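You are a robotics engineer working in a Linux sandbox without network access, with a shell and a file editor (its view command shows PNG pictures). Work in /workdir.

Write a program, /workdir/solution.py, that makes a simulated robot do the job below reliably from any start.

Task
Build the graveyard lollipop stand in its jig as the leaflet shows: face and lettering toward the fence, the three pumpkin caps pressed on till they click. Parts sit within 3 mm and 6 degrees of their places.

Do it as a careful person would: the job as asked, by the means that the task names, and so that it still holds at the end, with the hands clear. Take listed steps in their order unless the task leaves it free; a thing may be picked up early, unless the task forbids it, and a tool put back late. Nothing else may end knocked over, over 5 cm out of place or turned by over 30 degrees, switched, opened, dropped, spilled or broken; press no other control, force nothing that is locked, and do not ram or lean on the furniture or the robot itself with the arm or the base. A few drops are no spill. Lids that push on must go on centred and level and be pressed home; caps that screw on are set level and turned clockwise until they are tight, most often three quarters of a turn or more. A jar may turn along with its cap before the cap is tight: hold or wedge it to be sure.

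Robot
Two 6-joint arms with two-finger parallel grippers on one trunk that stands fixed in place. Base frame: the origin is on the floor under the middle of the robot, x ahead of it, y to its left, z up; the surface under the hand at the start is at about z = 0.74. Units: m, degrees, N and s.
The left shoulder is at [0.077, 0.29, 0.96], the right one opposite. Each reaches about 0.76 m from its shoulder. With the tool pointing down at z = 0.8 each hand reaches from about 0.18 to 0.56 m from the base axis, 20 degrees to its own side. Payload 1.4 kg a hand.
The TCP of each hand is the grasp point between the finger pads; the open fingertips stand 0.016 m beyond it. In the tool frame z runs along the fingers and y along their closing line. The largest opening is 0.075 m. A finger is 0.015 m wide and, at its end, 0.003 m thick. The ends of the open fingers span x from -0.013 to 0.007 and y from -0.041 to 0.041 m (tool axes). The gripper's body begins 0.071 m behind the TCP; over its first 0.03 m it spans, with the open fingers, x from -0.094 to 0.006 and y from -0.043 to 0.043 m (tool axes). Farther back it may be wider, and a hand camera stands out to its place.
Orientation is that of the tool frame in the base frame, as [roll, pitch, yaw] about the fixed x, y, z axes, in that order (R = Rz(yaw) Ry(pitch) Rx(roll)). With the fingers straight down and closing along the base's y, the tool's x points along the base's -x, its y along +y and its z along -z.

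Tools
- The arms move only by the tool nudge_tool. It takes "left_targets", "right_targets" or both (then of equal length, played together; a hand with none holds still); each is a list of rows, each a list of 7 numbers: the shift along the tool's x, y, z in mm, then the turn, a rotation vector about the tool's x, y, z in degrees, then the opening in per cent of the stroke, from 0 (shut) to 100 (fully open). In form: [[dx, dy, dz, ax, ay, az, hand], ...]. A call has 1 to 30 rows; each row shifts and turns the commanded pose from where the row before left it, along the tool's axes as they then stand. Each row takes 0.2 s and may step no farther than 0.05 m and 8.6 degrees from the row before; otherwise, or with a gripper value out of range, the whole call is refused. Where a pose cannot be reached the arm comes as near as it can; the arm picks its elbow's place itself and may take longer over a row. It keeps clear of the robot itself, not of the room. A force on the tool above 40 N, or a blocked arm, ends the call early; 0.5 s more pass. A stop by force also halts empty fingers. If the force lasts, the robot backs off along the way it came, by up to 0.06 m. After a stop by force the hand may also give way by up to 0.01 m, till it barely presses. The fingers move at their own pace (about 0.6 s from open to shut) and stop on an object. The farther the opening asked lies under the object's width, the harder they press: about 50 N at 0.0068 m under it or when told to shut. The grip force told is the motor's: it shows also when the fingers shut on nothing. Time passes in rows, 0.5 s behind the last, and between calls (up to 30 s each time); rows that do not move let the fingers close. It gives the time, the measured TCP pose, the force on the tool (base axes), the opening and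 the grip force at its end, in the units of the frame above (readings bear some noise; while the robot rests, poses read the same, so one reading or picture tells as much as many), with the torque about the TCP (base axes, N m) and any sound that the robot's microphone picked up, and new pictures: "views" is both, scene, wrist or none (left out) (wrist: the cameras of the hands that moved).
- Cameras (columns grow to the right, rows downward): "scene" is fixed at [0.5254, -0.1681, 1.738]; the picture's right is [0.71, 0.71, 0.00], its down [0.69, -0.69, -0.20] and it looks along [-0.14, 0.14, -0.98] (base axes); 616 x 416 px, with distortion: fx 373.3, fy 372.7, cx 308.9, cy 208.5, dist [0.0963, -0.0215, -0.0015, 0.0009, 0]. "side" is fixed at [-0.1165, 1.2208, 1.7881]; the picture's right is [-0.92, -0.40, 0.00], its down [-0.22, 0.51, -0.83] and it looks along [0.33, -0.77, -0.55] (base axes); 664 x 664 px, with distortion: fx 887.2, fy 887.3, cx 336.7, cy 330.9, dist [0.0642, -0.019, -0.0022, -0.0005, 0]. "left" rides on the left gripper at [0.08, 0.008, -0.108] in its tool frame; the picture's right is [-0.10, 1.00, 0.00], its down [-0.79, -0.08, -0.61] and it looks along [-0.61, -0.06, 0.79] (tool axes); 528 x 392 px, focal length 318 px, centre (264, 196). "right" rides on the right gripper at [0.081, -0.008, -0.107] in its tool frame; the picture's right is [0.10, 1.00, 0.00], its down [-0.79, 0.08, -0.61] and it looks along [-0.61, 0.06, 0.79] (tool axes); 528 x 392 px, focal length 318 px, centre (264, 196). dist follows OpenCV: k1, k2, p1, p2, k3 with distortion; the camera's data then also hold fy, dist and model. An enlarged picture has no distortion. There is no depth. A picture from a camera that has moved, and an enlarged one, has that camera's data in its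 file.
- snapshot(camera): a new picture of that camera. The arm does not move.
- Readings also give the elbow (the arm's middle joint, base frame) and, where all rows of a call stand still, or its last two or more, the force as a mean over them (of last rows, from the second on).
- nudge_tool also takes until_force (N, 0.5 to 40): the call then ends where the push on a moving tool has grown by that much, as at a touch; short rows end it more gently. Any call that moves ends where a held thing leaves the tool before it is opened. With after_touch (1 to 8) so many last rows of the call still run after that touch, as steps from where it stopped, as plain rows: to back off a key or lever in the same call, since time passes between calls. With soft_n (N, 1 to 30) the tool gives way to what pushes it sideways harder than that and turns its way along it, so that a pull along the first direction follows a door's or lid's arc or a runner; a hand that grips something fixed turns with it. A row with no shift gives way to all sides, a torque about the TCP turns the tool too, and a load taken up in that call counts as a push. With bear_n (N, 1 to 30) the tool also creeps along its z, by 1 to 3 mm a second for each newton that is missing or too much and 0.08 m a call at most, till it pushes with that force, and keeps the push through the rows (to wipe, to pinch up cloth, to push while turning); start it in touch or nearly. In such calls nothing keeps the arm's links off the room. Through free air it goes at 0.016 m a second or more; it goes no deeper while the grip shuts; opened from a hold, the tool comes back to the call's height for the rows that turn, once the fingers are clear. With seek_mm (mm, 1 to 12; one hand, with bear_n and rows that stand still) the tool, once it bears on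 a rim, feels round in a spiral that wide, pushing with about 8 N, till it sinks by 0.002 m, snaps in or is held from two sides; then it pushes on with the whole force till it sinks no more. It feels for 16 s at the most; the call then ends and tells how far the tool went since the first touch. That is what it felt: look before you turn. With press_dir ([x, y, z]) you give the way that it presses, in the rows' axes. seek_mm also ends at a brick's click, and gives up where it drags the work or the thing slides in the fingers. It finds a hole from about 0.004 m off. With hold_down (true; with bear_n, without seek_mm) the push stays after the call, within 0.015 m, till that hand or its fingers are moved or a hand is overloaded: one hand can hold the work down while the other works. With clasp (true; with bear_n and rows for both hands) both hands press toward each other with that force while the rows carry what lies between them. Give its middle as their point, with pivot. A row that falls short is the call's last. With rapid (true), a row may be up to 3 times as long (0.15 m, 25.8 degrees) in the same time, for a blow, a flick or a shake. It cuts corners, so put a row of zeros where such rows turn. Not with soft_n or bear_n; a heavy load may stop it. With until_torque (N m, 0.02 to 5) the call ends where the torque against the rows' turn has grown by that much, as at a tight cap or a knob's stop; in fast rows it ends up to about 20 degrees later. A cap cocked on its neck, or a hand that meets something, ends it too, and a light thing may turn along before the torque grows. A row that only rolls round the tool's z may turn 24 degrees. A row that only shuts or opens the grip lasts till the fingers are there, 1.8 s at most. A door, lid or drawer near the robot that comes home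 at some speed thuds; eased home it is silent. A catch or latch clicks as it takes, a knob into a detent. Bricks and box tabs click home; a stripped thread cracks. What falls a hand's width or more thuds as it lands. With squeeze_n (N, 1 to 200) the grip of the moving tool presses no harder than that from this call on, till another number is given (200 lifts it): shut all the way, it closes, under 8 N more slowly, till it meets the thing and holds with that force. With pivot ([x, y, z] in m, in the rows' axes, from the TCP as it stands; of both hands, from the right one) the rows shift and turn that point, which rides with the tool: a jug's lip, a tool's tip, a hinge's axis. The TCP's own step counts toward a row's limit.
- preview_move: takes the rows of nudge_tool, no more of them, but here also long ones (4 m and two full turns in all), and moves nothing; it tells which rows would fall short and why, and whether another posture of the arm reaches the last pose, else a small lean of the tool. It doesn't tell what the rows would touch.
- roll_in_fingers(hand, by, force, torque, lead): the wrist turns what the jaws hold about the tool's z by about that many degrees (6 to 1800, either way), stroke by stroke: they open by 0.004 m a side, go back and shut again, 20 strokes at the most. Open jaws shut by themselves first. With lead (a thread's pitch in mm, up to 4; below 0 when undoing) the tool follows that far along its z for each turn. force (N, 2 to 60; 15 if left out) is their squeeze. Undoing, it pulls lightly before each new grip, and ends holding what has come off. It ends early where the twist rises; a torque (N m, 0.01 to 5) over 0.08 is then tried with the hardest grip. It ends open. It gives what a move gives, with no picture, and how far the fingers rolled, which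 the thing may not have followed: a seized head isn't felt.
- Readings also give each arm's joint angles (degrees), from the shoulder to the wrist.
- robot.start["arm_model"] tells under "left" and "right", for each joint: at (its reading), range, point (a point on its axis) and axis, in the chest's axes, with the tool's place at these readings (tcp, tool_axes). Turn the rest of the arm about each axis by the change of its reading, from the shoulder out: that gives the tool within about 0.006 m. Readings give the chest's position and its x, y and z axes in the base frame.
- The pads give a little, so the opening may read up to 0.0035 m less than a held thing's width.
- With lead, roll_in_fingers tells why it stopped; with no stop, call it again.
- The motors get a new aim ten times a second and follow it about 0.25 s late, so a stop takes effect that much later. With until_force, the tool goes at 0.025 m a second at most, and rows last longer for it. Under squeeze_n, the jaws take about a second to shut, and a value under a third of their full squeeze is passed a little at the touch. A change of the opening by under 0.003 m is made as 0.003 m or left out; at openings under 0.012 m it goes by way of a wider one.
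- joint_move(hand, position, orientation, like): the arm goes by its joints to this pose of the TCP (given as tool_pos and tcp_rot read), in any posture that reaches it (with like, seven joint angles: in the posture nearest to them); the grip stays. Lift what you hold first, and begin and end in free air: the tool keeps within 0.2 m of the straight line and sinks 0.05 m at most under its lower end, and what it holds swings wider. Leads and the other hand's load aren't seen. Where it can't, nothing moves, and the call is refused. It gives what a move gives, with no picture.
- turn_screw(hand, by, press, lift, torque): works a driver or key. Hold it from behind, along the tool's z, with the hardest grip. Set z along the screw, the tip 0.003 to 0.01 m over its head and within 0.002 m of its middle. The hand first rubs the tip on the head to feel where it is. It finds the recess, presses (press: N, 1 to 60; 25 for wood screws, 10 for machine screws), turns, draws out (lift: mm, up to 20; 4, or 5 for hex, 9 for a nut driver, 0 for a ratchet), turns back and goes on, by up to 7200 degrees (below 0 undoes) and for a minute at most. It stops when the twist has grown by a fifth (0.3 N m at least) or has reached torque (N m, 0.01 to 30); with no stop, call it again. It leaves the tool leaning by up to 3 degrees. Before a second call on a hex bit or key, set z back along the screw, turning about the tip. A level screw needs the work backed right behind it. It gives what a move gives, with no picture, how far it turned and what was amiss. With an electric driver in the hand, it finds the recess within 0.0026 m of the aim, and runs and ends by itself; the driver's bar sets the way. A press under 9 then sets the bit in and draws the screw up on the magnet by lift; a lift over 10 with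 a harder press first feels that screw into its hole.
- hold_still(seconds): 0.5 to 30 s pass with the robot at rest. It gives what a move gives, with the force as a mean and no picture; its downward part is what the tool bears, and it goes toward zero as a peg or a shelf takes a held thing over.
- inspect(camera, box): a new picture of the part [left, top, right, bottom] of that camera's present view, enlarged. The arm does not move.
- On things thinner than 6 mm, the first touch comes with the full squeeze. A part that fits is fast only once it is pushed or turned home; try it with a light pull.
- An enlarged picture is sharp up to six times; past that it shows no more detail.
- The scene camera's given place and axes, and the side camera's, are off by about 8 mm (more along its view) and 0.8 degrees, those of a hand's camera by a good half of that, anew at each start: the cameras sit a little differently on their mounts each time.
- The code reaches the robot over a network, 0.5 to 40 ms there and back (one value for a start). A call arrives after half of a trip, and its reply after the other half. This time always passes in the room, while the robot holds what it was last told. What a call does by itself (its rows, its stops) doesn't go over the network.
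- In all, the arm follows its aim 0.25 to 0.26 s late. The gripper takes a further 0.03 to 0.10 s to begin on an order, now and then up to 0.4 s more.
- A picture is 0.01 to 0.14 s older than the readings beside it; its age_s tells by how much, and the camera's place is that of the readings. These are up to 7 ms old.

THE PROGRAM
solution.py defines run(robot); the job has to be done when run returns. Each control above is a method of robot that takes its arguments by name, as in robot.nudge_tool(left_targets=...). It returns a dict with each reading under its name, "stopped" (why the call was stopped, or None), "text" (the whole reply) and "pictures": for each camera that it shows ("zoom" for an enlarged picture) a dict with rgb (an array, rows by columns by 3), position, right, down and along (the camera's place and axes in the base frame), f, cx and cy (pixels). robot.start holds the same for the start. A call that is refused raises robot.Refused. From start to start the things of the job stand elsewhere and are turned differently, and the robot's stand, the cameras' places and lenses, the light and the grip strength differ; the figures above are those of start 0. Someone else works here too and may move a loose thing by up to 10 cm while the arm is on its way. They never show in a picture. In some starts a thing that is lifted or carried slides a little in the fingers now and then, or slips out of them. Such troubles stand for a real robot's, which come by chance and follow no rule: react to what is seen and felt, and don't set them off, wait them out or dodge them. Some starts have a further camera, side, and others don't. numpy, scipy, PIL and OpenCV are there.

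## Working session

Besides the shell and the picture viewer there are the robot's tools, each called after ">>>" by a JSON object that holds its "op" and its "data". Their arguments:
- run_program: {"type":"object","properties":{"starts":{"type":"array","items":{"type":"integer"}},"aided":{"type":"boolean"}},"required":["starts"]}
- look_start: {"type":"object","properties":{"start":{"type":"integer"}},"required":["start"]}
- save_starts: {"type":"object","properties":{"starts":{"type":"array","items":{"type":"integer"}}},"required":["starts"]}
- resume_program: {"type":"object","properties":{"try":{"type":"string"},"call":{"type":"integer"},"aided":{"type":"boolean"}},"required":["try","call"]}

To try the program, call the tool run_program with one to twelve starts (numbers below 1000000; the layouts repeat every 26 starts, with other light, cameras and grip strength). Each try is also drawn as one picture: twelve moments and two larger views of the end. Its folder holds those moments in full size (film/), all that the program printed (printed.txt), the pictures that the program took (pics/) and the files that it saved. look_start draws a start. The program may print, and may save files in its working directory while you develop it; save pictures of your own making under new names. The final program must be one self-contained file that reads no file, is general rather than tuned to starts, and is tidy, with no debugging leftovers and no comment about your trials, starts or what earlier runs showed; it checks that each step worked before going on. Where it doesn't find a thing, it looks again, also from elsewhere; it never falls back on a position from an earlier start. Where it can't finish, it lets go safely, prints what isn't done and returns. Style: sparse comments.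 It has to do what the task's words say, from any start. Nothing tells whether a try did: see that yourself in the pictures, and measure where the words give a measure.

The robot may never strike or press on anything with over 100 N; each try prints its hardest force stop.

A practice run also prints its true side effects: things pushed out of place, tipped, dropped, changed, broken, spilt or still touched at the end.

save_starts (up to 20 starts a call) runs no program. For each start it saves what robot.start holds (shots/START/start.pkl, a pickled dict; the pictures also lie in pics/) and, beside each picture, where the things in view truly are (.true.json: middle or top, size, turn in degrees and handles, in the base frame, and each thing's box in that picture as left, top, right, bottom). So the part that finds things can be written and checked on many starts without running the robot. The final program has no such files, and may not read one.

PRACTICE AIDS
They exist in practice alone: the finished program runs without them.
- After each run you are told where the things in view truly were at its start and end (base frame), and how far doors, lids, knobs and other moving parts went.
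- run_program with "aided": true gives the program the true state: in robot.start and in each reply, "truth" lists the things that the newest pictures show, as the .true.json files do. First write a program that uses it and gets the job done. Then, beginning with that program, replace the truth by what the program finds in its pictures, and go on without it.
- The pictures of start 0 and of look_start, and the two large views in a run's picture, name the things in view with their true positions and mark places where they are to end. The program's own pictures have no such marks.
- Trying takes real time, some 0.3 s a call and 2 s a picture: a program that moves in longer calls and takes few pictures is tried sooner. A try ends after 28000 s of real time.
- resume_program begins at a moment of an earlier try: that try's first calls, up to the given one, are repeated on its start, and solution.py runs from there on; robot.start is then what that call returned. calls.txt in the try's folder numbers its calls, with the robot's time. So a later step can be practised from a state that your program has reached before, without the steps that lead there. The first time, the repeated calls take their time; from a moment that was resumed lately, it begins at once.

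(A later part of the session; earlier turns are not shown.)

```bash
cd /workdir; cat src/80_job.py
```

```text
# ---------------------------------------------------------------- handling

SQUEEZE = 40
LETTERING = {'round': (26, 50), 'pointed': (26, 50), 'cross': (43, 55), 'ghost': (55, 81)}


def surround(part, pad=0.012):
    return apply(part.pose, box_points(part.shape.low - pad, part.shape.high + pad))


def skin_of(part):
    return apply(part.pose, SKINS[part.kind][::4])


def faces_back(part, views, blockers):
    """Whether the views show the part's lettering, or its blank side, the other way round than its pose has it."""
    y, z = np.meshgrid(np.arange(-15, 15, 0.5), np.arange(*LETTERING[part.kind], 0.5))
    most, wrong = 900 if part.racked else 400, False
    for view in views:
        origin = view.eye.pose[:3, 3]
        side = np.sign(apply(inv(part.pose), origin)[0])
        X = apply(part.pose, np.stack([4.5 * side + 0 * y, y, z], -1) * MM)
        uv = view.project(X)
        area = cv2.contourArea(uv[[0, 0, -1, -1], [0, -1, -1, 0]].astype(np.float32))
        covered = hidden(origin, X[::4, ::4].reshape(-1, 3), [*blockers, *view.eye.blockers]).mean()
        if area > most and view.shows(uv).all() and covered < 0.05:
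            strokes = cv2.morphologyEx(sample(view.logs, uv).mean(2), cv2.MORPH_BLACKHAT, np.ones((17, 17), np.uint8))
            darkness = np.percentile(strokes, 92)
            most, wrong = area, darkness < 0.16 if side < 0 else darkness > 0.25
            print('      strokes', part.kind, side, round(area), np.percentile(strokes, 92))  # dev
    return wrong


class Hands:
    """Looking at parts, and taking, passing, setting down and inserting them."""

    def __init__(self, rig, survey):
        self.rig, self.survey = rig, survey

    # Seeing

    def views_of(self, arm, X):
        """The hand camera's picture, and an enlarged one of the points X."""
        view = self.rig.look(arm)
        close = self.rig.enlarge(arm.hand, view, X)
        return [view, close] if close else [view]

    def base_views(self, arm, X):
        """Views whose camera pose is corrected by what they show of the base."""
        rig, views = self.rig, self.views_of(arm, X)
        sight(views[0].eye, rig.base.shape, rig.base.pose, views, rig.blockers(rig.base))
        return views

    def vantage(self, arm, X, distances, unlike=(), but=(), elevation=45, keep_off=()):
        """A posture whose camera sees the points X well, from another side than the directions unlike."""
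        rig, other, middle = self.rig, self.rig.other(arm), X.mean(0)
        q = np.vstack([rig.vantages(arm, middle, span, count, (-25, 75))
                       for span, count in ((distances, 2500), ((distances[1], 0.5), 800))])
        lenses = (arm.forward(q) @ arm.lens)[:, :3, 3]
        rays = unit(lenses - middle)
        cost = (arm.strain(q) + ((angle(rays, UP) - 90 + elevation) / 30) ** 2 + 7 * norm(lenses - middle, axis=1)
                + 0.7 * norm((q - arm.q) * LEVER, axis=1))
        for ray in unlike:
            cost += 3 * (rays @ unit(ray)) ** 4
        free = []
        for batch in np.array_split(np.argsort(cost), len(q) // 200 + 1):
            batch = batch[rig.clearance(arm, q[batch], WIDE, apart=0.015) > 0.015]
            for posture in keep_off:
                batch = batch[gap_to_spheres(*arm.spheres(q[batch], WIDE), *other.spheres(posture)) > 0.02]
            free += list(batch)
            if len(free) > 100:
                break
        if not free:
            raise Trouble('no place to look from')
        spheres = arm_at(other, keep_off[0] if len(keep_off) else other.q, other.width)
        blockers = rig.blockers(*but)
        return q[min(free[:150], key=lambda k: cost[k] + 6 * (shaded(lenses[k], X, spheres, RADII)
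                                                             | hidden(lenses[k], X, blockers)).mean())]

    def watch(self, arm, *where, **how):
        self.rig.set_opening(arm, WIDE)
        self.rig.move(arm, self.vantage(arm, *where, **how))

    def nearer_arm(self, point):
        return min(self.rig.arms, key=lambda arm: norm(point - mount(arm.hand)))

    def fit(self, part, guess, views, least=0.5):
        """Sets a resting part's pose from the views if they show it."""
        fit = Fit(part.shape, guess, views, self.rig.blockers(part))
        if fit.support < least or fit.points < 25:
            return None
        part.put(fit.pose)
        return fit

    def expect(self, part, guess, views, least=0.5):
        if not self.fit(part, guess, views, least):
            part.lost = True
            raise Trouble(f'the {part.kind} is not where it was')

    def resting(self, part, mm, turn):
        return Guess(part.pose, (mm, mm, 2.0), (2, 2, turn), frame(None, apply(part.pose, part.shape.middle)))

    def seated(self, part):
        return Guess(part.pose, (1, 1, 1), (3, 3, 1.5), part.pose)

    def examine(self, part, in_place=False):
        """Looks at a resting part from two sides and settles how it lies. Returns the views."""
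        rig, kind, skin = self.rig, part.kind, skin_of(part)
        arm, at = self.nearer_arm(skin.mean(0)), apply(part.pose, anchor(kind))
        views, rays, poses, blockers = [], [], [part.pose], rig.blockers(part)
        for elevation in (58, 40):
            self.watch(arm, skin, (0.2, 0.3), rays, [part], elevation)
            views += self.views_of(arm, surround(part, 0.02))
            rays.append(views[-1].eye.pose[:3, 3] - skin.mean(0))
        if not (part.racked or in_place):
            x, y = grid(*[np.arange(-0.02, 0.0201, 0.002)] * 2)
            supports = self.survey.supports()
            spots = at + np.c_[x, y, 0 * x]
            spots[:, 2] = part.pose[2, 3] if kind == 'rail' and not part.handled else ground_level(spots, supports)
            found = likely_poses(part, views[0], spots, blockers, LOOKS[kind][2], count=4)
            poses += [draped(kind, pose, supports) for pose in found]
        fit = best_fit(part, poses, views, blockers, (4, 4, 2), (4, 4, 4))
        if not fit:
            part.lost = True
            self.survey.phantoms += [] if in_place else [(kind, at)]
            raise Trouble(f'the {kind} is not where it seemed to be')
        part.put(fit.pose)
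        if kind in LETTERING and faces_back(part, views, blockers):
            part.put(part.pose @ rz(180))
        return views

    def find_held(self, arm, views):
        """Measures how the part sits in the fingers, where it may have slid."""
        self.check_hold(arm)
        part, pose, best = arm.held, arm.held.pose, None
        for mm, degrees, particles in ((1.5, 2.5, 1500), (5, 8, 1500), (10, 20, 3000), (12, 45, 8000)):
            guess = Guess(pose, (mm, 1.5, mm), (2 + degrees / 4, degrees, 2 + degrees / 4), arm.pose)
            blockers = self.rig.blockers(part)
            fit = Fit(part.shape, guess, views, blockers, search(part.shape, guess, views, blockers, particles))
            if fit.points >= 25 and fit.support > (best.support + 0.04 if best else 0.45):
                best = fit
            if best and best.support > 0.76 - degrees / 100:
                break
        if not best:
            raise Trouble(f'the {part.kind} is not to be made out in the hand')
        part.pose, arm.grip = best.pose, inv(arm.pose) @ best.pose

    def check_hold(self, arm):
        if arm.width < max(min(0.4 * arm.span, arm.span - 0.0035), 0.0008):
            part, arm.held = arm.held, None
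            part.lost = part.slipped = True
            raise Trouble(f'the {part.kind} has slipped out')

    # Taking and letting go

    def pick(self, part, grip, views, lift=LIFT):
        """Takes a part that has been examined in the views."""
        close = self.stand_off(part, grip)
        self.expect(part, self.resting(part, 3, 2), close, 0.4)
        self.expect(part, self.resting(part, 2, 2), views + close)
        self.close_in(part, grip)
        if grip.arm.q[2] < 55 and self.fit(part, self.resting(part, 1.5, 1), self.own_views(grip.arm, part), 0.7):
            self.rig.settle(grip.arm, part.pose @ grip.pose, 0.8 * MM, 2, fade=1.2)
        self.take(part, grip)
        if lift:
            self.rig.line(grip.arm, shift(z=lift) @ grip.arm.pose, 0.005)
            self.check_hold(grip.arm)

    def stand_off(self, part, grip):
        """Brings the hand before its grip and returns its views."""
        rig, arm = self.rig, grip.arm
        q = arm.inverse(part.pose @ grip.pose @ shift(z=-APPROACH))
        if not np.isfinite(q).all():
            raise Trouble(f'the {part.kind} is out of reach')
        roomy = rig.clearance(arm, q[None], WIDE, apart=0 if rig.other(arm).held else -1)[0] > 0.008
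        rig.set_opening(arm, WIDE if roomy else grip.width + grip.play)
        rig.move(arm, q)
        return self.own_views(arm, part)

    def own_views(self, arm, part):
        """Views whose camera pose is taken as read, so that the part is placed relative to the hand."""
        views = self.views_of(arm, surround(part, 0.006))
        views[0].eye.guess = Guess(views[0].eye.pose)
        return views

    def close_in(self, part, grip):
        rig, arm, tool = self.rig, grip.arm, part.pose @ grip.pose
        rig.set_opening(arm, grip.width + grip.play)
        rig.settle(arm, tool @ shift(z=-APPROACH), 3 * MM, 1)
        rig.settle(arm, tool @ shift(z=-0.02), 1.0 * MM, 2)
        rig.settle(arm, tool, 0.8 * MM, 2, fade=1.2)

    def take(self, part, grip):
        rig, arm, tool = self.rig, grip.arm, part.pose @ grip.pose
        off = twist(inv(tool) @ arm.pose) * (1, 0, 1, 0, 1, 0)
        rig.set_opening(arm, 0, squeeze_n=SQUEEZE)
        rig.wait()
        self.trace('shut', off[:3], arm.pose, tool, arm)
        askew = grip.settled is not grip.pose
        if not max(grip.width - 0.0045, 0.001) < arm.width < grip.width + (0.009 if askew else 0.003):
            self.let_go(arm, grip.width + grip.play)
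            raise Trouble(f'no proper hold of the {part.kind}')
        giver = rig.other(arm)
        arm.held, arm.grip, arm.span = part, inv(grip.settled @ motion(off)), grip.width
        part.racked, part.handled = False, True
        if giver.held:
            giver.held = None
            self.let_go(giver, giver.span + RELEASE_PLAY)
        part.put(arm.pose @ arm.grip)

    def let_go(self, arm, opening, loaded=True):
        """Takes the load off the fingers, opens them and draws back along them."""
        rig = self.rig
        if loaded:
            rig.line(arm, arm.pose)
        tool, arm.held = arm.pose, None
        rig.set_opening(arm, opening + 0.002)
        rig.settle(arm, tool, 1.5 * MM, 1, fade=1.0)
        rig.line(arm, tool @ shift(z=-APPROACH), 0.006)

    def show(self, arm, pose):
        """Holds the part before the other hand's camera and measures the grip. Returns the views."""
        part, watcher = arm.held, self.rig.other(arm)
        self.rig.move(arm, arm.inverse(pose))
        self.check_hold(arm)
        skin = skin_of(part)
        self.watch(watcher, skin, (0.18, 0.26), [(arm.pose @ arm.lens)[:3, 3] - skin.mean(0)], [part], 35)
        views = self.views_of(arm, surround(part)) + self.views_of(watcher, surround(part))
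        self.find_held(arm, views)
        return views

    def present(self, arm, planner):
        """Shows the part in an easy pose that is near the hand's own."""
        poses = planner.easy[arm]
        poses = poses[np.argsort(norm(twist(inv(arm.pose) @ poses) * (3, 3, 3, 1, 1, 1), axis=1))[:40]]
        room = self.rig.clearance(arm, arm.inverse(poses), apart=-1)
        self.show(arm, poses[np.minimum(room, 0.02).argmax()])

    def hand_over(self, grip, pose):
        """Passes the part into the grip, unless it has slid too far for that. Returns the arm that holds it."""
        giver = self.rig.other(grip.arm)
        part, before = giver.held, giver.grip
        views = self.show(giver, pose)
        if hands_gap(giver.hold(), grip) < 0 or norm(twist(inv(before) @ giver.grip)[3:]) > 8 * DEG:
            return giver
        before = giver.grip
        close = self.stand_off(part, grip)
        self.find_held(giver, close)
        if norm(twist(inv(before) @ giver.grip) * (1, 1, 1, 0.04, 0.04, 0.04)) > 0.006:
            return giver
        self.find_held(giver, views + close)
        self.close_in(part, grip)
        self.take(part, grip)
        return grip.arm

    def set_down(self, arm, planner):
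        """Puts the held part on a free piece of the bench."""
        rig, part = self.rig, arm.held
        pose = planner.resting_place(arm)
        if pose is None:
            raise Trouble(f'nowhere to put the {part.kind} down')
        tool = pose @ inv(arm.grip)
        rig.move(arm, arm.inverse(shift(z=LIFT) @ tool))
        self.check_hold(arm)
        rig.settle(arm, shift(z=0.004) @ tool)
        rig.line(arm, shift(z=-0.003) @ tool, 0.0015, fade=0.6)
        self.trace('down', 0, part.pose, pose, arm)
        self.let_go(arm, arm.span + RELEASE_PLAY)
        part.put(shift(z=TABLE_Z - apply(pose, np.vstack(part.shape.corners))[:, 2].min()) @ pose)

    # Inserting

    def mouth(self, step, goal):
        """Points round the spot where the part enters."""
        shape = SHAPES[step.kind]
        half = np.array([0.008, 0.112 if step.kind == 'rail' else min(shape.high[1], 0.016)])
        z = step.rise + shape.low[2]
        return apply(goal, box_points((*-half, z + 0.001), (*half, z + 0.02)))

    def stereo(self, step, X):
        """Both hands' views of the points X, tied to the base and to the parts that the step builds on."""
        views = [view for arm in self.rig.arms for view in self.base_views(arm, X)]
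        for under in step.on:
            fit = self.fit(under.part, self.seated(under.part), views)
            if fit and len(step.on) == 1:
                for eye, pose in fit.eyes.items():
                    eye.guess = Guess(pose, 0.3, 0.03)
        return views

    def attend(self, arm, step, goal, anew=False):
        """Sets the other hand to watch the spot where the held part enters, out of this arm's way."""
        watcher = self.rig.other(arm)
        tools = goal @ shift(z=np.array([step.rise + HOVER, step.rise / 2, 0])) @ inv(arm.grip)
        keep_off = arm.inverse(np.concatenate([tools, tools[-1:] @ shift(z=-APPROACH)]))
        if np.isnan(keep_off[:3]).any():
            raise Trouble(f'the place of the {step.kind} is out of reach')
        X, skin = self.mouth(step, goal), SKINS[step.kind]
        foot = skin[skin[:, 2] < skin[:, 2].min() + 0.016][::3]
        if step.kind in STICK_HOLES:
            foot = np.stack(grid((-6, 0, 6), (-6, 0, 6), np.arange(0, 70, 12)), 1) * MM
        foot = apply(goal @ shift(z=step.rise + HOVER), foot)
        lenses = [tools[0] @ arm.lens] + [watcher.pose @ watcher.lens] * anew
        self.watch(watcher, np.vstack([X, foot]), (0.18, 0.32), [lens[:3, 3] - X.mean(0) for lens in lenses], [arm.held], 40,
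                   keep_off[np.isfinite(keep_off).all(1)])

    def insert(self, arm, step, turn):
        """Lines the held part up over its place and lowers it; tells whether it went home."""
        rig, part = self.rig, arm.held

        def goal():
            return step.goal(rig.base.pose) @ turn

        def tool(height):
            return goal() @ shift(z=height) @ inv(arm.grip)

        q = arm.inverse(np.array([tool(step.rise + height) for height in (0.016, 0.008)]))
        if np.isnan(q).any(1).all():
            raise Trouble(f'the place of the {part.kind} is out of reach')
        rig.move(arm, q[np.isnan(q).any(1).argmin()])
        self.check_hold(arm)
        X = self.mouth(step, goal())
        tip = np.array([0, 0, part.shape.low[2]])
        for radius in (1.5, 2.5, 3.5, 4.5):
            self.attend(arm, step, goal(), radius > 1.5)
            for _ in range(5):
                before = arm.grip
                self.find_held(arm, self.stereo(step, X))
                slid = norm(twist(inv(before) @ arm.grip) * (1, 1, 1, 0.04, 0.04, 0.04)) > 0.003
                if slid and np.isinf(held_costs(arm, goal()[None], rig.loose(), step.rise + HOVER)[0]):
                    return False
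                off = apply(inv(goal()) @ part.pose, tip) - tip
                self.trace('hover', off, part.pose, goal(), arm)
                if norm(off[:2]) < 1.4 * MM and off[2] < step.rise + 2 * HOVER:
                    break
                rig.settle(arm, tool(step.rise + HOVER), 0.4 * MM)
            if self.lower(arm, step, goal(), radius * MM):
                return True
            rig.line(arm, tool(step.rise + HOVER), 0.004)
            rig.settle(arm, tool(step.rise + HOVER))
        raise Trouble(f'the {part.kind} does not go in')

    def trace(self, *what):
        pass

    def lower(self, arm, step, goal, radius):
        """Lowers the held part along the goal's axis, circling where it catches; tells whether it is down."""
        rig, part = self.rig, arm.held

        def height():
            return (inv(goal) @ part.pose)[2, 3]

        def tool(level):
            return goal @ shift(z=level) @ inv(arm.grip)

        catches = 0
        rig.clicked = False
        while catches < 3:
            before = height()
            level = max(before - 0.009, -0.005)
            rig.line(arm, tool(level), 0.0015, fade=0.4)
            self.trace('lower', level, part.pose, goal, arm)
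            if height() < (0.005 if step.kind == 'cap' else 0.0015):
                break
            if height() > before - 0.002:
                caught = height()
                self.circle(arm, tool(caught), radius, 0.007 + 0.003 * catches)
                self.trace('circle', caught, part.pose, goal, arm)
                catches += 1 if height() < caught - 0.002 else 2
        if step.kind == 'cap' and height() < step.rise - 0.002:
            self.press_home(arm, step)
            return True
        if height() > 0.004:
            return False
        self.push(arm, 4)
        self.trace('pushed', 0, part.pose, goal, arm)
        return height() < 0.003

    def circle(self, arm, tool, radius, sink):
        """A spiral out and back about the tool pose, under a downward push that is spent after sinking so far."""
        t = np.linspace(0, 1, 56)
        r, a = radius * np.interp(t, (0, 0.8, 1), (0.2, 1, 0)), t * 14 * np.pi
        path = arm.inverse(shift(r * np.cos(a), r * np.sin(a)) @ tool)
        if np.isnan(path).any():
            raise Trouble('out of reach')
        lean = arm.lean(-UP, apply(arm.held.pose, (0, 0, arm.held.shape.low[2])))
        lean *= sink / (arm.pose[2, 3] - arm.forward(arm.q + lean)[2, 3])
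        self.rig.follow(arm, path + lean * np.interp(t, (0, 0.05, 0.9, 1), (0.3, 1, 1, 0.3))[:, None], 1.0, 0.4)

    def push(self, arm, force):
        """Pushes the held part straight down and eases off again."""
        q = arm.q
        lean = arm.lean(-force * UP, arm.held.pose[:3, 3])
        rows = int(force / 3) + 2
        with contextlib.suppress(Trouble):
            self.rig.follow(arm, q + lean * np.linspace(0, 1, rows + 1)[1:, None], 0.7, 0.4)
        self.trace('push', force, arm.pose, arm.pose, arm)
        self.rig.follow(arm, np.linspace(arm.commanded, q, rows // 2 + 2)[1:], 0.7, 0.8)

    def press_home(self, arm, step):
        for force in (10, 17, 23, 29, 34):
            if not self.rig.clicked:
                self.push(arm, force)
        step.clicked |= self.rig.clicked

    def plumb(self, arm, step):
        """Stands a lollipop upright in its hole, where it has play, and lets it come to rest between the fingers."""
        rig, part, ball = self.rig, arm.held, anchor(step.kind)
        for _ in range(4):
            self.find_held(arm, self.stereo(step, surround(part, 0.004)))
            top = apply(part.pose, ball)
            off = top - apply(step.goal(rig.base.pose), ball)
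            off[2] = np.clip(off[2], 0, 0.002)
            self.trace('plumb', off, part.pose, step.goal(rig.base.pose), arm)
            if norm(off * (1, 1, 0.4)) < 0.7 * MM:
                break
            rig.line(arm, shift(*(top - off)) @ swing(part.pose[:3, 2], UP) @ shift(*-top) @ arm.pose, 0.001)
        rig.line(arm, arm.pose)
        rig.send(arm, np.array([arm.aim] * 4), squeeze_n=3)
        arm.held = None
        rig.set_opening(arm, arm.width + 0.0032)
        rig.wait(2)
```

```bash
cd /workdir; cat src/90_run.py
```

```text
# --------------------------------------------------------------------- job

class Job(Hands):
    """Works through the leaflet, checking each step and taking it up again where it fails."""

    def __init__(self, rig, survey, steps):
        super().__init__(rig, survey)
        self.steps = steps
        self.spurned = []

    def holder(self):
        return next((arm for arm in self.rig.arms if arm.held), None)

    def unused(self):
        return [part for part in self.survey.parts if not any(step.done and step.part is part for step in self.steps)]

    def near_place(self, step):
        return bool(step.part) and not step.part.lost and self.offset(step)[0] < 0.008

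    def refresh(self):
        """Clears the view and checks where the loose parts are."""
        for arm in self.rig.arms:
            self.rig.park(arm)
        fitted = [step.part for step in self.steps if self.near_place(step)]
        self.survey.update(self.survey.view(), [part for part in self.unused() if part not in fitted])

    def seek(self, part):
        """Goes over the bench with the hand cameras for a part that the scene camera does not show."""
        rig, spots = self.rig, self.survey.spots((-0.29, 0.2), (-0.33, 0.35), 0.15)
        low = zone(rig.base.pose, (-330, 250), (-420, 400), (-30, 70))
        rig.things.append(low)
        for spot in sorted(spots, key=lambda spot: spot[0] if part.pose is None else norm(spot - part.pose[:3, 3])):
            arm = self.nearer_arm(spot)
            with contextlib.suppress(*MISHAPS):
                self.watch(arm, spot + box_points((-0.06, -0.06, 0), (0.06, 0.06, 0.02)), (0.26, 0.34), elevation=65)
                self.survey.find(part, rig.look(arm))
            if not part.lost:
                break
        rig.things.remove(low)
        if part.lost:
            self.survey.phantoms.clear()
            self.presume_in_place(part, np.inf)
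            raise Trouble(f'the {part.kind} is nowhere to be seen')

    def presume_in_place(self, part, within):
        """Has the next look for a part that was lost near its place begin there."""
        for step in self.steps:
            if step.part is part and part.handled and self.offset(step)[0] < step.rise + within:
                part.put(self.nearest_goal(step))

    def recover(self):
        """Frees the hands after a mishap; a part that is still held stays in its hand."""
        rig = self.rig
        rig.wait()
        for arm in rig.arms:
            with contextlib.suppress(Trouble):
                if arm.held:
                    self.check_hold(arm)
            with contextlib.suppress(Trouble):
                if arm.held and arm.held.kind == 'cap' and rig.clicked:
                    self.let_go(arm, arm.span + RELEASE_PLAY)
                elif not arm.held and not arm.opening:
                    self.let_go(arm, arm.width + RELEASE_PLAY)
                elif arm.stopped:
                    rig.line(arm, shift(z=0.025) @ arm.pose if arm.held else arm.pose @ shift(z=-0.03))
            arm.stopped = False
        rig.clicked = False
        for part in self.survey.parts:
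            if part.slipped:
                part.slipped = False
                self.presume_in_place(part, 0.01)

    def attempt(self, task, step, tries):
        """Repeats a task until it reports success; tells whether it did."""
        self.spurned = []
        for _ in range(tries):
            try:
                if task(step):
                    return True
            except MISHAPS as trouble:
                print(f'{step.kind}: {trouble}')
                if not isinstance(trouble, Trouble): print('Traceback', _tb.format_exc()[-500:])  # dev
                step.clicked |= self.rig.clicked and step.kind == 'cap'
                self.recover()
        return False

    # Bringing parts within easy reach

    def rough_grip(self, part):
        cost, grip = easiest_grip(self.rig, part, self.rig.loose(part))
        grip = (cost > 2.4 or self.spurned) and stretched_grip(self.rig, part) or np.isfinite(cost) and grip
        if not grip:
            raise Trouble(f'no way to take the {part.kind}')
        return grip

    def shut_in(self, part):
        """Whether the parts that come before this one would leave no good way to take it."""
        base = self.rig.base.pose
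        if part.lost or apply(inv(base) @ part.pose, part.shape.middle)[0] < 0:
            return False
        last = max(k for k, step in enumerate(self.steps) if step.kind == part.kind)
        built = [Thing(step.kind, base @ step.at) for step in self.steps[:last] if not step.done]
        return easiest_grip(self.rig, part, self.rig.loose(part) + built)[0] > 2.8

    def bring_forward(self, step):
        """Moves a part of the step's kind, if one would be shut in, to the front of the bench."""
        arm = self.holder()
        if not arm:
            self.refresh()
            parts = [part for part in self.unused() if part.kind == step.kind]
            for part in parts:
                if part.lost and part.handled:
                    self.seek(part)
            part = next(filter(self.shut_in, parts), None)
            if not part:
                return True
            views = self.examine(part)
            grip = self.rough_grip(part)
            self.spurned.append(grip)
            self.pick(part, grip, views)
            self.spurned, arm = [], grip.arm
        planner = Planner(self.rig, arm.held, step)
        self.present(arm, planner)
        self.set_down(arm, planner)
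        return False

    # Building

    def offset(self, step):
        """How far the part's middle is from its place, and by how many degrees it is turned."""
        part, place, turns = step.part, self.rig.base.pose @ step.at, PINCHES[step.kind][1]
        turned = (angle(part.pose[:3, 2], UP) if turns is ROUND
                  else norm(twist(inv(place @ rz(turns)) @ part.pose)[:, 3:], axis=1).min() / DEG)
        return norm(apply(part.pose, part.shape.middle) - apply(place, part.shape.middle)), turned

    def nearest_goal(self, step):
        goals = step.goal(self.rig.base.pose) @ rz(PINCHES[step.kind][1])
        return goals[norm(twist(inv(goals) @ step.part.pose)[:, 3:], axis=1).argmin()]

    def sits(self, step):
        distance, turned = self.offset(step)
        self.trace('result', distance, step.part.pose, self.rig.base.pose @ step.at, self.rig.arms[0])
        if step.kind == 'cap':
            return distance < ((2.7 if step.reseats < 2 else 4.6) if step.clicked else 1.8 * (step.reseats > 2)) * MM
        if step.reseats > 3:
            return distance < 4.6 * MM and turned < 5.8
        if step.kind in STICK_HOLES:
            return distance < 4.6 * MM and turned < 3.95
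        return distance < 2.7 * MM and turned < 5.8

    def check(self, step):
        part = step.part
        return self.fit(part, self.seated(part), self.stereo(step, surround(part, 0.006))) and self.sits(step)

    def choose(self, step):
        """Gives the step the handiest part of its kind."""
        parts = [part for part in self.unused() if part.kind == step.kind]
        found = [part for part in parts if not part.lost]
        if len(found) > 1:
            found.sort(key=lambda part: Planner(self.rig, part, step).pick()[0])
        step.part = (found or parts)[0]

    def may_relay(self, step):
        return step.kind not in RACK_PLACES and step.relays < 2

    def fetch(self, step, views):
        """Takes the step's part from the bench."""
        part, step.clicked = step.part, False
        planner = Planner(self.rig, part, step)
        cost, grip = planner.pick(spurned=self.spurned)
        rough = not grip or cost > 6.5 and self.may_relay(step)
        grip = self.rough_grip(part) if rough else grip
        self.spurned.append(grip)
        self.pick(part, grip, views)
        self.spurned = []
        if rough:
            self.present(grip.arm, planner)

    def reseat(self, step, views):
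        """Grips a part that is nearly in its place and presses it down; if that did not help before, draws it out."""
        rig, part = self.rig, step.part
        draw = step.reseats % 2 == 1 and not step.clicked and self.offset(step)[0] > 4.6 * MM
        step.reseats += 1
        lift = step.rise + 2 * HOVER if draw else 0.0
        grip = Planner(rig, part, step).pick(lift, self.spurned, passing=False)[1]
        if not grip:
            raise Trouble(f'no way to get at the {part.kind}')
        self.spurned.append(grip)
        self.pick(part, grip, views, lift)
        if not draw:
            goal = self.nearest_goal(step)
            self.attend(grip.arm, step, goal)
            self.lower(grip.arm, step, goal, 1.5 * MM)
            self.release(grip.arm, step)

    def release(self, arm, step):
        if step.kind in STICK_HOLES:
            self.plumb(arm, step)
        self.let_go(arm, arm.span + RELEASE_PLAY, step.kind not in STICK_HOLES)
        self.rig.clicked = False

    def place(self, arm, step):
        """Puts the held part in, passing it between the hands as far as needed; or sets it down for a new grip."""
        for _ in range(8):
            planner = Planner(self.rig, step.part, step)
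            cost, turn = planner.direct(arm)
            way = planner.onward(arm.hold(), cost)
            if (way[0] if way else cost) > (5.2 if self.may_relay(step) else 50):
                break
            if way:
                arm = self.hand_over(*way[1:])
            elif self.insert(arm, step, turn):
                self.release(arm, step)
                return True
        step.relays += 1
        self.set_down(arm, planner)
        return False

    def build(self, step):
        """One go at a step; tells whether its part now sits in place."""
        if not self.holder():
            self.refresh()
            if not step.part:
                self.choose(step)
            if step.part.lost:
                self.seek(step.part)
            views = self.examine(step.part, self.near_place(step))
            if self.sits(step):
                return True
            distance, turned = self.offset(step)
            if distance < step.rise + HOVER and turned < 15:
                self.reseat(step, views)
                if not self.holder():
                    return self.check(step)
            else:
                self.fetch(step, views)
        return self.place(self.holder(), step) and self.check(step)

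    def review(self):
        """Looks the finished parts over again; returns the steps whose parts no longer sit in place."""
        rig, steps = self.rig, [step for step in self.steps if step.done]
        X = np.vstack([skin_of(step.part)[::3] for step in steps])
        views, rays = {}, []
        for arm in rig.arms:
            self.watch(arm, X, (0.27, 0.34), rays, [step.part for step in steps], 50)
            rays.append((arm.pose @ arm.lens)[:3, 3] - X.mean(0))
        for arm in rig.arms:
            views[arm] = self.base_views(arm, X)[0]
        amiss = []
        for step in steps:
            part = step.part
            close = [rig.enlarge(arm.hand, view, surround(part, 0.008)) or view for arm, view in views.items()]
            if not (self.fit(part, self.seated(part), close) and self.sits(step)):
                amiss.append(step)
        return amiss

    def confirm(self, step):
        self.examine(step.part, True)
        return self.sits(step)

    def mend(self):
        """Sets right the finished parts that have shifted, unless they carry others by now."""
        for step in self.review():
            step.reseats = min(step.reseats, 2)
            step.done = self.attempt(self.confirm, step, 1)
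            if not step.done and not any(later.done and step in later.on for later in self.steps):
                step.done = self.attempt(self.build, step, 8)
                self.empty_hands()

    def work(self):
        for step in {step.kind: step for step in self.steps if step.kind in STRETCHES}.values():
            if any(self.shut_in(part) for part in self.unused() if part.kind == step.kind):
                self.attempt(self.bring_forward, step, 10)
                self.empty_hands()
        for step in [step for step in self.steps if not step.done]:
            self.begin(step)
            if step.kind in ('ghost', 'rail'):
                self.mend()
            step.done = all(under.done for under in step.on) and self.attempt(self.build, step, 14)
            if not step.done:
                return
        self.mend()

    def begin(self, step):
        pass

    def empty_hands(self):
        """Puts down whatever is still held."""
        for _ in range(3):
            if self.holder():
                self.recover()
            arm = self.holder()
            if arm:
                step = next(step for step in self.steps if step.kind == arm.held.kind)
                with contextlib.suppress(*MISHAPS):
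                    self.set_down(arm, Planner(self.rig, arm.held, step))


def prepare(robot, steps):
    """Finds the base, calibrates the arms against it and surveys the bench."""
    rig = Rig(robot)
    unseen = [zone(np.eye(4), (170, 1000), (-700, 700), (700, 890))]
    rig.things += unseen
    for posture in (PARKED, RAISED, PARKED):
        for arm in rig.arms:
            rig.move(arm, posture)
        picture = straightened(robot.snapshot(camera='scene')['pictures']['scene'])
        found = find_base(picture)
        if found:
            break
    else:
        raise Trouble('the base is not to be seen')
    base, balance = found
    rig.things.remove(unseen[0])
    rig.first_base, rig.base = base, Thing('base', base)
    unseen = [zone(base, (130, 500), (-400, 700), (0, 400)), zone(base, (-500, 500), (-500, -400), (0, 900)),
              zone(base, (-330, 500), (-500, 700), (-30, 45)), zone(base, (-250, 150), (-500, -140), (-30, 130))]
    rig.things += [rig.base, *unseen]
    for arm in rig.arms:
        calibrate(rig, arm)
        rig.park(arm)
    rig.things = [thing for thing in rig.things if thing not in unseen] + surroundings(rig.base.pose)
    camera = rig.base.pose @ inv(base) @ camera_pose(picture)
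    job = Job(rig, Survey(rig, [Thing(step.kind) for step in steps], camera, balance), steps)
    job.refresh()
    return job


def run(robot):
    steps = leaflet_steps()
    try:
        job = prepare(robot, steps)
        try:
            job.work()
        finally:
            job.empty_hands()
            for arm in job.rig.arms:
                if not arm.held:
                    job.rig.park(arm)
    except MISHAPS as trouble:
        print(trouble)
    left = [step.kind for step in steps if not step.done]
    print('Not done: ' + ', '.join(left) if left else 'The stand is built.')
```

```bash
cd /workdir; cat src/50_rig.py src/55_calibrate.py
```

```text
# ------------------------------------------------------------------- robot

# Unknowns of an arm: joint zeros, sag under load, shift and turn of its camera and of its mount, shift of its tool.
ARM_SPREAD = np.r_[0.5, 0.5, 0.5, 2.6, 1.6, 2.8, 0, 0.025, 0.06, 0.14, 0, 0, [4.5 * MM] * 3, [0.35 * DEG] * 3,
                   [2 * MM] * 3, 0.25 * DEG, 0.3 * DEG, 0, [3.5 * MM] * 3]
SAG = np.array([0, 0.025, 0.04, 0.16, 0, 0])
DOWNWARD = np.array([0.0, 30, 90, 60, 90, 0])
BASE_SPREAD = np.array([0.02, 0.02, 1.5])
PLAY = 0.07
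LEVER = np.array([0.5, 0.5, 0.4, 0.25, 0.2, 0.1]) * DEG
FRICTION = np.array([0.2, 0.5, -0.7, 0.7, 0.5, 0.5])
STIFFNESS = np.array([80.0, 80, 80, 10, 10, 10]) * DEG
PARKED = np.array([0.0, -48, 124, 73, 90, 0])
RAISED = np.array([0.0, -30, 75, 25, 90, 0])


def zero_errors(read, errors):
    return errors[..., :6] + (SAG + errors[..., 6:12]) * gravity(read)


def tool_shift(hand, errors):
    """The shift with which the readings make up for the joint zeros while the tool points down."""
    return errors[..., 24:] + 1.1 * (forward(hand, DOWNWARD) - forward(hand, DOWNWARD + errors[..., :6]))[..., :3, 3]


def true_joints(hand, read, errors):
    return displaced(hand, read + zero_errors(read, errors), tool_shift(hand, errors))


def true_stand(hand, errors):
    at = frame(None, mount(hand))
    return at @ rx(-0.4 * SIDE[hand]) @ ry(-0.35) @ motion(errors[..., 18:24]) @ inv(at)


def camera_pose(picture):
    axes = np.array([picture['right'], picture['down'], picture['along']]).T
    return frame(Rotation.from_matrix(axes).as_matrix(), picture['position'])


class Arm:
    def __init__(self, hand):
        self.hand = hand
        self.errors = np.zeros(len(ARM_SPREAD))
        self.stand = true_stand(hand, self.errors)
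        self.balance = np.ones(3)
        self.opening = WIDE
        self.held = self.grip = self.span = self.aim = None
        self.stopped = False

    def note(self, reply):
        def value(name):
            return np.array(reply[f'{self.hand}_{name}'], float)

        self.reading = frame(Rotation.from_euler('xyz', value('tcp_rot'), degrees=True).as_matrix(), value('tool_pos'))
        self.read = inverse(self.hand, self.reading)
        if not self.read[2] > STRAIGHT + 4:
            self.read = np.delete(value('joint angles'), 2)
        self.width, self.force = float(value('grip_width')), value('ft_force')
        if self.held:
            self.held.pose = self.pose @ self.grip

    def forward(self, q):
        return forward(self.hand, q, self.stand)

    def inverse(self, pose):
        return inverse(self.hand, inv(self.stand) @ pose)

    @property
    def q(self):
        return true_joints(self.hand, self.read, self.errors)

    @property
    def pose(self):
        return self.forward(self.q)

    @property
    def commanded(self):
        q = true_joints(self.hand, inverse(self.hand, self.aim), self.errors)
        return q if np.isfinite(q).all() else self.q

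    @property
    def lens(self):
        return LENS[self.hand] @ motion(self.errors[12:18])

    def about_read(self, q):
        q = displaced(self.hand, q, tool_shift(self.hand, self.errors), -1)
        return q - zero_errors(q - zero_errors(q, self.errors), self.errors)

    def as_read(self, q):
        read = self.about_read(q)
        return 2 * read - self.about_read(true_joints(self.hand, read, self.errors))

    def leeway(self, q):
        """Room to each joint's limits, in degrees; other limits of the posture are scaled to count alike."""
        read = self.about_read(q)
        room = np.minimum(read - Q_LOW, Q_HIGH - read)
        room[..., 0] = np.minimum(room[..., 0], (np.minimum(wrist_radius(read), wrist_radius(q)) - 0.05) / 0.004)
        elbow = np.array((read[..., 2] - STRAIGHT - 7) / 2.5)
        folded = (read[..., 2] > 118) & (room.min(-1) > -9)
        elbow[folded] = gap_to_own_arm(self.hand, read[folded]) / (0.8 * MM)
        room[..., 2] = np.minimum(room[..., 2], elbow)
        return np.nan_to_num(room, nan=-9)

    def strain(self, q):
        """Cost of postures: it grows toward the limits and is infinite past them."""
        room = self.leeway(q)
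        return np.where(room.min(-1) > 0, np.exp(-np.abs(room) / 4).sum(-1), np.inf)

    def lean(self, force, point):
        """How far the joints have to be sent beyond their place to push with the force at the point."""
        wrench = np.r_[force, np.cross(point - self.pose[:3, 3], force)]
        return wrench @ jacobian(self.hand, self.q) / STIFFNESS

    def spheres(self, q=None, opening=None):
        """Centres and radii of the spheres round the arm and what it holds."""
        q = self.q if q is None else q
        X, radii = arm_at(self, q, self.width if opening is None else opening), RADII
        if self.held:
            skin = SKINS[self.held.kind]
            X = np.concatenate([X, apply(self.forward(q) @ self.grip, skin)], -2)
            radii = np.r_[radii, np.full(len(skin), MM)]
        return X, radii

    def hold(self):
        return Grip(self, inv(self.grip), self.span)

    def blockers(self):
        half = shift(y=self.width / 2)
        return [(FINGER, self.pose @ half), (FINGER, self.pose @ np.diag([1, -1, 1, 1]) @ half), (PALM, self.pose)]


SKINS = {kind: shape.skin() for kind, shape in SHAPES.items()}


class Rig:
    """Both arms, their calibration against the base, and the things round them."""

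    def __init__(self, robot):
        self.robot = robot
        self.arms = [Arm(hand) for hand in SIDE]
        self.clicked = False
        self.note(robot.start)
        for arm in self.arms:
            arm.aim = arm.reading
        self.things = [fixture(np.eye(4), (-130, 160), (-445, 445), (790, 854)),
                       zone(np.eye(4), (-130, 164), (-449, 449), (786, 858)),
                       zone(np.eye(4), (-130, 10), (-50, 50), (850, 1800))]
        self.base = None
        self.sightings = []
        self.z = np.zeros(3 + 2 * len(ARM_SPREAD))
        self.root = np.eye(len(self.z))

    def note(self, reply):
        for arm in self.arms:
            arm.note(reply)
        self.clicked |= any(sound in str(reply.get('heard')) for sound in ('snap', 'click'))
        return reply

    def other(self, arm):
        return self.arms[arm is self.arms[0]]

    def loose(self, *but):
        """The things whose place is known and that no hand holds."""
        held = [arm.held for arm in self.arms]
        return [thing for thing in self.things if not thing.lost and thing not in (*but, *held)]

    # Calibration

    def unknowns(self, z, arm):
        n = len(ARM_SPREAD)
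        x, y, turn = np.moveaxis(z[..., :3] * BASE_SPREAD, -1, 0)
        first = 3 + n * self.arms.index(arm)
        return shift(x, y) @ self.first_base @ rz(turn), z[..., first:first + n] * ARM_SPREAD

    def camera_on_base(self, z, arm, read):
        base, errors = self.unknowns(z, arm)
        tool = forward(arm.hand, true_joints(arm.hand, read, errors), true_stand(arm.hand, errors))
        return inv(base) @ tool @ LENS[arm.hand] @ motion(errors[..., 12:18])

    def sensitivity(self, arm, read):
        """Change of the camera's pose, in its own axes, with the unknowns and with the joints' play."""
        back = inv(self.camera_on_base(self.z, arm, read))
        by_z = twist(back @ self.camera_on_base(self.z + 0.01 * np.eye(len(self.z)), arm, read)).T / 0.01
        play = PLAY + np.repeat([0, 10], 3) * norm(tool_shift(arm.hand, arm.errors))
        return by_z, twist(back @ self.camera_on_base(self.z, arm, read + np.diag(play))).T

    def eye(self, arm):
        by_z, by_play = self.sensitivity(arm, arm.read)
        A = np.c_[1.5 * by_z @ self.root, 1.5 * by_play, np.diag([0.5 * MM] * 3 + [0.1 * DEG] * 3)]
        pose = arm.pose @ arm.lens
        guess = Guess(pose, about=pose)
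        guess.root = np.linalg.cholesky(A @ A.T)
        return Eye(guess, arm.balance, self.hands())

    def learn(self, arm, eye):
        """Refits the unknowns with one more sighting of the base."""
        A = np.c_[adjoint(inv(eye.pose)) @ eye.guess.gain(), self.sensitivity(arm, arm.read)[1]]
        whiten = np.linalg.inv(np.linalg.cholesky(A @ A.T + np.diag([0.2 * MM] * 3 + [0.03 * DEG] * 3) ** 2))
        self.sightings.append((arm, arm.read, inv(eye.pose) @ self.base.pose, whiten))
        self.adjust()

    def adjust(self):
        for _ in range(3):
            H, g = np.eye(len(self.z)), -self.z
            for seer, read, back, whiten in self.sightings:
                off = whiten @ twist(back @ self.camera_on_base(self.z, seer, read))
                J = whiten @ self.sensitivity(seer, read)[0]
                weight = 1 / np.sqrt(1 + (off @ off / 20) ** 2)
                H, g = H + weight * J.T @ J, g - weight * J.T @ off
            self.z = self.z + np.linalg.solve(H, g)
        self.root = np.linalg.cholesky(np.linalg.inv(H))
        for arm in self.arms:
            self.base.pose, arm.errors = self.unknowns(self.z, arm)
            arm.stand = true_stand(arm.hand, arm.errors)

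    # Pictures

    def hands(self):
        return [blocker for arm in self.arms for blocker in arm.blockers()]

    def blockers(self, *but):
        return [(thing.shape, thing.pose) for thing in self.things
                if thing not in but and thing.kind != 'zone' and not thing.lost]

    def wait(self, seconds=0.5):
        self.note(self.robot.hold_still(seconds=seconds))

    def look(self, arm):
        self.wait()
        return View(self.robot.snapshot(camera=arm.hand)['pictures'][arm.hand], self.eye(arm))

    def enlarge(self, camera, view, X):
        """An enlarged picture of the part of a view that shows the points X, or None."""
        uv = view.project(X)
        if not view.shows(uv, 0).any():
            return None
        uv = np.clip(uv, 0, view.size)
        most = min(4.0, 4500 * norm(X.mean(0) - view.eye.pose[:3, 3]) / view.f)
        size = view.size * max(((uv.max(0) - uv.min(0) + 16) / view.size).max(), 1 / most)
        if size[0] > 0.8 * view.size[0]:
            return None
        corner = np.clip((uv.max(0) + uv.min(0) - size) / 2, 0, view.size - size)
        box = [int(v) for v in (*corner, *(corner + size))]
        return View(self.robot.inspect(camera=camera, box=box)['pictures']['zoom'], view.eye)

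    # Motion

    def clearance(self, arm, q, opening=None, things=None, apart=0.012):
        X, radii = arm.spheres(q, opening)
        return np.minimum(gap_to_room(X, radii, self.loose() if things is None else things),
                          gap_to_spheres(X, radii, *self.other(arm).spheres()) - apart)

    def send(self, arm, aims, **options):
        """Plays commanded poses."""
        steps = twist(inv(np.concatenate([arm.aim[None], aims[:-1]])) @ aims) / np.repeat([MM, DEG], 3)
        rows = []
        for step in steps:
            count = int(max(norm(step[:3]) / 48, norm(step[3:]) / 8.4)) + 1
            parts = motion(np.arange(count + 1)[:, None] / count * step * np.repeat([MM, DEG], 3))
            rows += list(twist(inv(parts[:-1]) @ parts[1:]) / np.repeat([MM, DEG], 3))
        rows = np.c_[rows, np.full(len(rows), 100 * arm.opening / WIDE)]
        for i in range(0, len(rows), 30):
            try:
                reply = self.note(self.robot.nudge_tool(**{arm.hand + '_targets': rows[i:i + 30].tolist()}, **options))
            except self.robot.Refused as refusal:
                raise Trouble(f'a move was refused: {refusal}') from None
            arm.aim = arm.aim @ functools.reduce(np.matmul, motion(rows[i:i + 30, :6] * np.repeat([MM, DEG], 3)))
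            if reply['stopped']:
                arm.aim, arm.stopped = arm.reading, True
                raise Trouble(f"the {arm.hand} arm was stopped: {reply['stopped']}")

    def follow(self, arm, path, tremble=0.0, fade=1.8):
        """Follows joint angles. A tremble, which dies away at the end, keeps the joints' friction from biasing them."""
        tail = np.r_[np.arange(fade, 0.1, -0.2), 0, 0]
        sway = np.r_[np.full(len(path), tremble), tail] * (-1) ** np.arange(len(path) + len(tail))
        path = np.vstack([path] + [path[-1]] * len(tail)) + sway[:, None] * FRICTION
        self.send(arm, forward(arm.hand, arm.as_read(path)))

    def straight(self, arm, pose, step):
        """Joint angles along the straight way from the commanded pose."""
        start = arm.forward(arm.commanded)
        way = twist(inv(start) @ pose)
        count = int(max(norm(way[:3]) / step, norm(way[3:]) / DEG / 4)) + 1
        path = arm.inverse(between(start, pose, count))
        if np.isnan(path).any():
            raise Trouble('out of reach')
        return path

    def line(self, arm, pose, step=0.008, tremble=1.0, fade=1.2):
        self.follow(arm, self.straight(arm, pose, step), tremble, fade)

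    def miss(self, arm, pose):
        off = twist(inv(arm.pose) @ pose)
        return norm(off[:3]) + 0.05 * norm(off[3:])

    def settle(self, arm, pose, within=1.0 * MM, tries=3, fade=1.8):
        """Moves to a pose in free air, making up for where the arm comes to rest."""
        for _ in range(tries):
            if self.miss(arm, pose) < within:
                break
            self.line(arm, pose, fade=fade)
            arm.aim = arm.reading

    def set_opening(self, arm, opening, **options):
        opening = float(np.clip(opening, 0, WIDE))
        if opening != arm.opening:
            arm.opening = opening
            self.send(arm, np.array([arm.aim] * 3), **options)

    def waypoints(self, arm, ends):
        """Postures that may serve on the way between two others."""
        tools = arm.forward(ends)
        aside = np.repeat(tools, 12, 0)
        aside[:, :3, 3] += RNG.uniform((-0.03, -0.06, 0.01), (0.08, 0.06, 0.1), (24, 3))
        offsets = [shift(z=h) @ tools for h in (0.03, 0.07, 0.13)] + [tools @ shift(z=-d) for d in (0.04, 0.09)]
        blend = RNG.uniform(0, 1, (36, 1))
        high = blend * ends[0] + (1 - blend) * ends[1] + RNG.normal((0, -20, 0, 0, 0, 0), (15, 15, 18, 15, 15, 30), (36, 6))
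        raised = [ends - (0, a, b, 0, 0, 0) for a, b in ((8, 0), (18, 0), (25, -15), (40, -25), (0, 15), (10, 25))]
        nodes = np.vstack([arm.inverse(np.concatenate([aside, *offsets])), *raised, high, PARKED, RAISED])
        return nodes[np.isfinite(arm.strain(nodes))]

    def way_out(self, arm, q, opening):
        """Small steps that back the hand out of a cramped posture."""
        way, leeway = [q], min(arm.leeway(q).min(), 0)
        while len(way) < 16 and self.clearance(arm, way[-1][None], opening)[0] < 0.015:
            steps = way[-1] + unit(RNG.standard_normal((150, 6))) * 0.007 / LEVER
            steps = steps[arm.leeway(steps).min(1) >= leeway]
            if not len(steps):
                break
            tool = arm.forward(way[-1])
            moved = arm.forward(steps)[:, :3, 3] - tool[:3, 3]
            way.append(steps[np.argmax(self.clearance(arm, steps, opening) + 0.15 * moved @ (UP - tool[:3, 2]))])
        return np.array(way)

    def route(self, arm, goal):
        """Joint waypoints of a free way to the goal, or None."""
        opening = arm.width if arm.held else max(arm.width, arm.opening)
        way = self.connect(arm, np.array([arm.q, goal]), opening, 1.5 * MM)
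        for slack in (1.5, 3, 5):
            if way is None:
                first, last = (self.way_out(arm, q, opening) for q in (arm.q, goal))
                way = self.connect(arm, np.array([first[-1], last[-1]]), opening, slack * MM)
                way = way if way is None else np.vstack([first[:-1], way, last[-2::-1]])
        return way

    def connect(self, arm, ends, opening, slack):
        nodes = self.waypoints(arm, ends)
        nodes = np.vstack([ends, nodes[self.clearance(arm, nodes, opening) > 0.004]])
        at_ends, leeway = self.clearance(arm, ends, opening), min(arm.leeway(ends).min(), 0) - 1
        length = norm((nodes[:, None] - nodes) * LEVER, axis=2) + 0.03
        free = set()

        def blocked(i, j):
            q = np.linspace(nodes[i], nodes[j], int(length[i, j] / 0.008))
            need = (at_ends + 0.15 * norm((q[:, None] - ends) * LEVER, axis=2)).min(1)
            return (arm.leeway(q).min() < leeway
                    or (self.clearance(arm, q, opening) < np.minimum(need, 0.015) - slack).any())

        for _ in range(200):
            before = dijkstra(length, indices=0, return_predecessors=True)[1]
            if before[1] < 0:
                break
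            way = [1]
            while way[0]:
                way.insert(0, before[way[0]])
            for i, j in zip(way, way[1:]):
                if (i, j) not in free and blocked(i, j):
                    length[i, j] = length[j, i] = np.inf
                    break
                free.add((i, j))
            else:
                return nodes[way]
        return None

    def draw_out(self, arm):
        """Lifts the held part straight out of whatever it sits in."""
        lifts = shift(z=np.arange(0, 0.16, 0.005))
        lifts = lifts[np.isfinite(arm.inverse(lifts @ arm.pose)).all(1).cumprod() > 0]
        skins = apply(lifts @ arm.held.pose, SKINS[arm.held.kind])
        gaps = np.minimum(gap_to_things(skins, np.zeros(skins.shape[1]), self.loose()), 4 * MM)
        if len(gaps) and gaps[0] < 1 * MM:
            self.line(arm, lifts[gaps.argmax()] @ arm.pose, 0.004)

    def move(self, arm, goal):
        """Takes the arm to joint angles by a free way, parking the other arm if it is in the way."""
        if not np.isfinite(goal).all():
            raise Trouble('out of reach')
        if arm.held:
            self.draw_out(arm)
        other = self.other(arm)
        crowded = gap_to_spheres(*arm.spheres(goal[None]), *other.spheres())[0] < 0.012
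        way = None if crowded else self.route(arm, goal)
        if way is None and norm((other.q - PARKED) * LEVER) > 0.02:
            self.travel(other, self.route(other, PARKED))
            way = self.route(arm, goal)
        self.travel(arm, way)

    def travel(self, arm, way):
        if way is None:
            raise Trouble('no free way for the arm')
        path = []
        for a, b in zip(way, way[1:]):
            tools = arm.forward(np.linspace(a, b, 21))
            steps = twist(inv(tools[:-1]) @ tools[1:])
            count = int(20 * max(norm(steps[:, :3], axis=1).max() / 0.03, norm(steps[:, 3:], axis=1).max() / DEG / 7)) + 2
            share = np.linspace(0, 1, count + 1)[1:, None]
            path += [a + (b - a) * share, b[None]]
        path = np.vstack([way[0], *path])
        self.follow(arm, path[1:])
        arm.aim = arm.reading
        if self.miss(arm, arm.forward(way[-1])) > 0.025:
            self.follow(arm, path[norm((path - arm.q) * LEVER, axis=1).argmin()::-1])
            arm.aim = arm.reading
            raise Trouble('the arm fell short')

    def park(self, arm):
        if norm((arm.q - PARKED) * LEVER) > 0.02:
            self.move(arm, PARKED)

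    def vantages(self, arm, point, distances, count=600, tilts=(-15, 60), lift=0.25):
        """Random postures from which the hand's camera has the point in view, clear of the fingers."""
        toward = point - mount(arm.hand)
        yaw = np.arctan2(toward[1], toward[0]) / DEG + RNG.uniform(-90, 90, count)
        tools = tool_pose(yaw, RNG.uniform(*tilts, count), RNG.uniform(-110, 110, count) * RNG.uniform(0, 1, count) ** 0.5)
        spot = unit(np.array([0, -lift, 1])) * RNG.uniform(*distances, (count, 1))
        tools[:, :3, 3] = point - (tools @ arm.lens @ frame(None, spot))[:, :3, 3]
        q = arm.inverse(tools)
        return q[arm.strain(q) < 0.6]


# ------------------------------------------------------------- calibration

def straightened(picture):
    K = np.array([[picture['f'], 0, picture['cx'] - 0.5], [0, picture.get('fy', picture['f']), picture['cy'] - 0.5], [0, 0, 1]])
    square = K.copy()
    square[1, 1] = picture['f']
    return dict(picture, rgb=cv2.undistort(picture['rgb'], K, np.array(picture.get('dist', np.zeros(5))), None, square))


def greenish(rgb):
    logs = np.log(cv2.GaussianBlur(rgb, (0, 0), 1.0) + 8.0)
    return (logs[..., 1] - logs[..., 0] > 0.03) & (logs[..., 1] - logs[..., 2] > 0.2)


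def find_base(picture):
    """The base's pose in a scene picture and that camera's colour balance, or None."""
    pose = camera_pose(picture)
    count, labels, stats, _ = cv2.connectedComponentsWithStats(greenish(picture['rgb']).astype(np.uint8))
    best = None
    for k in 1 + np.argsort(-stats[1:, cv2.CC_STAT_AREA])[:6]:
        balance = BASE_RGB / np.median(picture['rgb'][labels == k], 0)
        view = View(picture, Eye(Guess(pose), balance))
        X = view.ground(np.argwhere(labels == k)[:, ::-1] + 0.5, BASE_Z)
        middle, sides, turn = cv2.minAreaRect(X[:, :2].astype(np.float32))
        if not (0.09 < min(sides) < 0.2 and 0.15 < max(sides) < 0.32):
            continue
        turn = (turn + 90 * (sides[0] > sides[1]) + 90) % 180 - 90
        fit = Fit(SHAPES['base'], Guess(shift(*middle, BASE_Z) @ rz(turn), (15, 15, 10), (0.5, 0.5, 4)), [view])
        if fit.support > (best[0] if best else 0.55):
            best = fit.support, shift(*fit.pose[:2, 3], BASE_Z) @ rz(heading(fit.pose)), balance
    return best and best[1:]


def next_vantage(rig, arm, first):
    """The view of the base that tells most about the unknowns."""
    q = rig.vantages(arm, rig.base.pose[:3, 3], (0.3, 0.38) if first else (0.2, 0.34), 3000, (-20, 50), 0.1)
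    local = apply(inv(arm.forward(q) @ arm.lens), apply(rig.base.pose, SKINS['base']))
    framed = (np.abs(local[..., :2] / local[..., 2:]) < (0.75, 0.55)).all(-1).mean(1)
    q = q[framed > (0.9 if first else 0.75)][:300]
    q = q[rig.clearance(arm, q) > 0.015][:40]
    noise = np.array([1 * MM] * 3 + [0.2 * DEG] * 3)[:, None]
    gains = []
    for each in q:
        A = rig.sensitivity(arm, arm.as_read(each))[0] @ rig.root / noise
        gains.append(np.linalg.slogdet(np.eye(6) + A @ A.T)[1] - 1.0 * norm((each - arm.q) * LEVER))
    if not gains:
        raise Trouble('no view of the base')
    return q[np.argmax(gains)]


def calibrate(rig, arm, wanted=12):
    seen = 0
    for _ in range(2 * wanted):
        rig.move(arm, next_vantage(rig, arm, seen < 2))
        view = rig.look(arm)
        green = greenish(view.raw)
        if seen < 3 and green.mean() > 0.05:
            arm.balance = BASE_RGB / np.median(view.raw[green], 0)
        root = view.eye.guess.root
        view.eye.guess.root = np.linalg.cholesky(root @ root.T + np.diag([4 * MM] * 3 + [1 * DEG] * 3) ** 2)
        view = View(view.picture, Eye(view.eye.guess, arm.balance, rig.hands()))
        if sight(view.eye, rig.base.shape, rig.base.pose, [view], least=0.7):
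            rig.learn(arm, view.eye)
            seen += 1
            if seen == wanted:
                return
    raise Trouble(f'the {arm.hand} camera does not make out the base')
```

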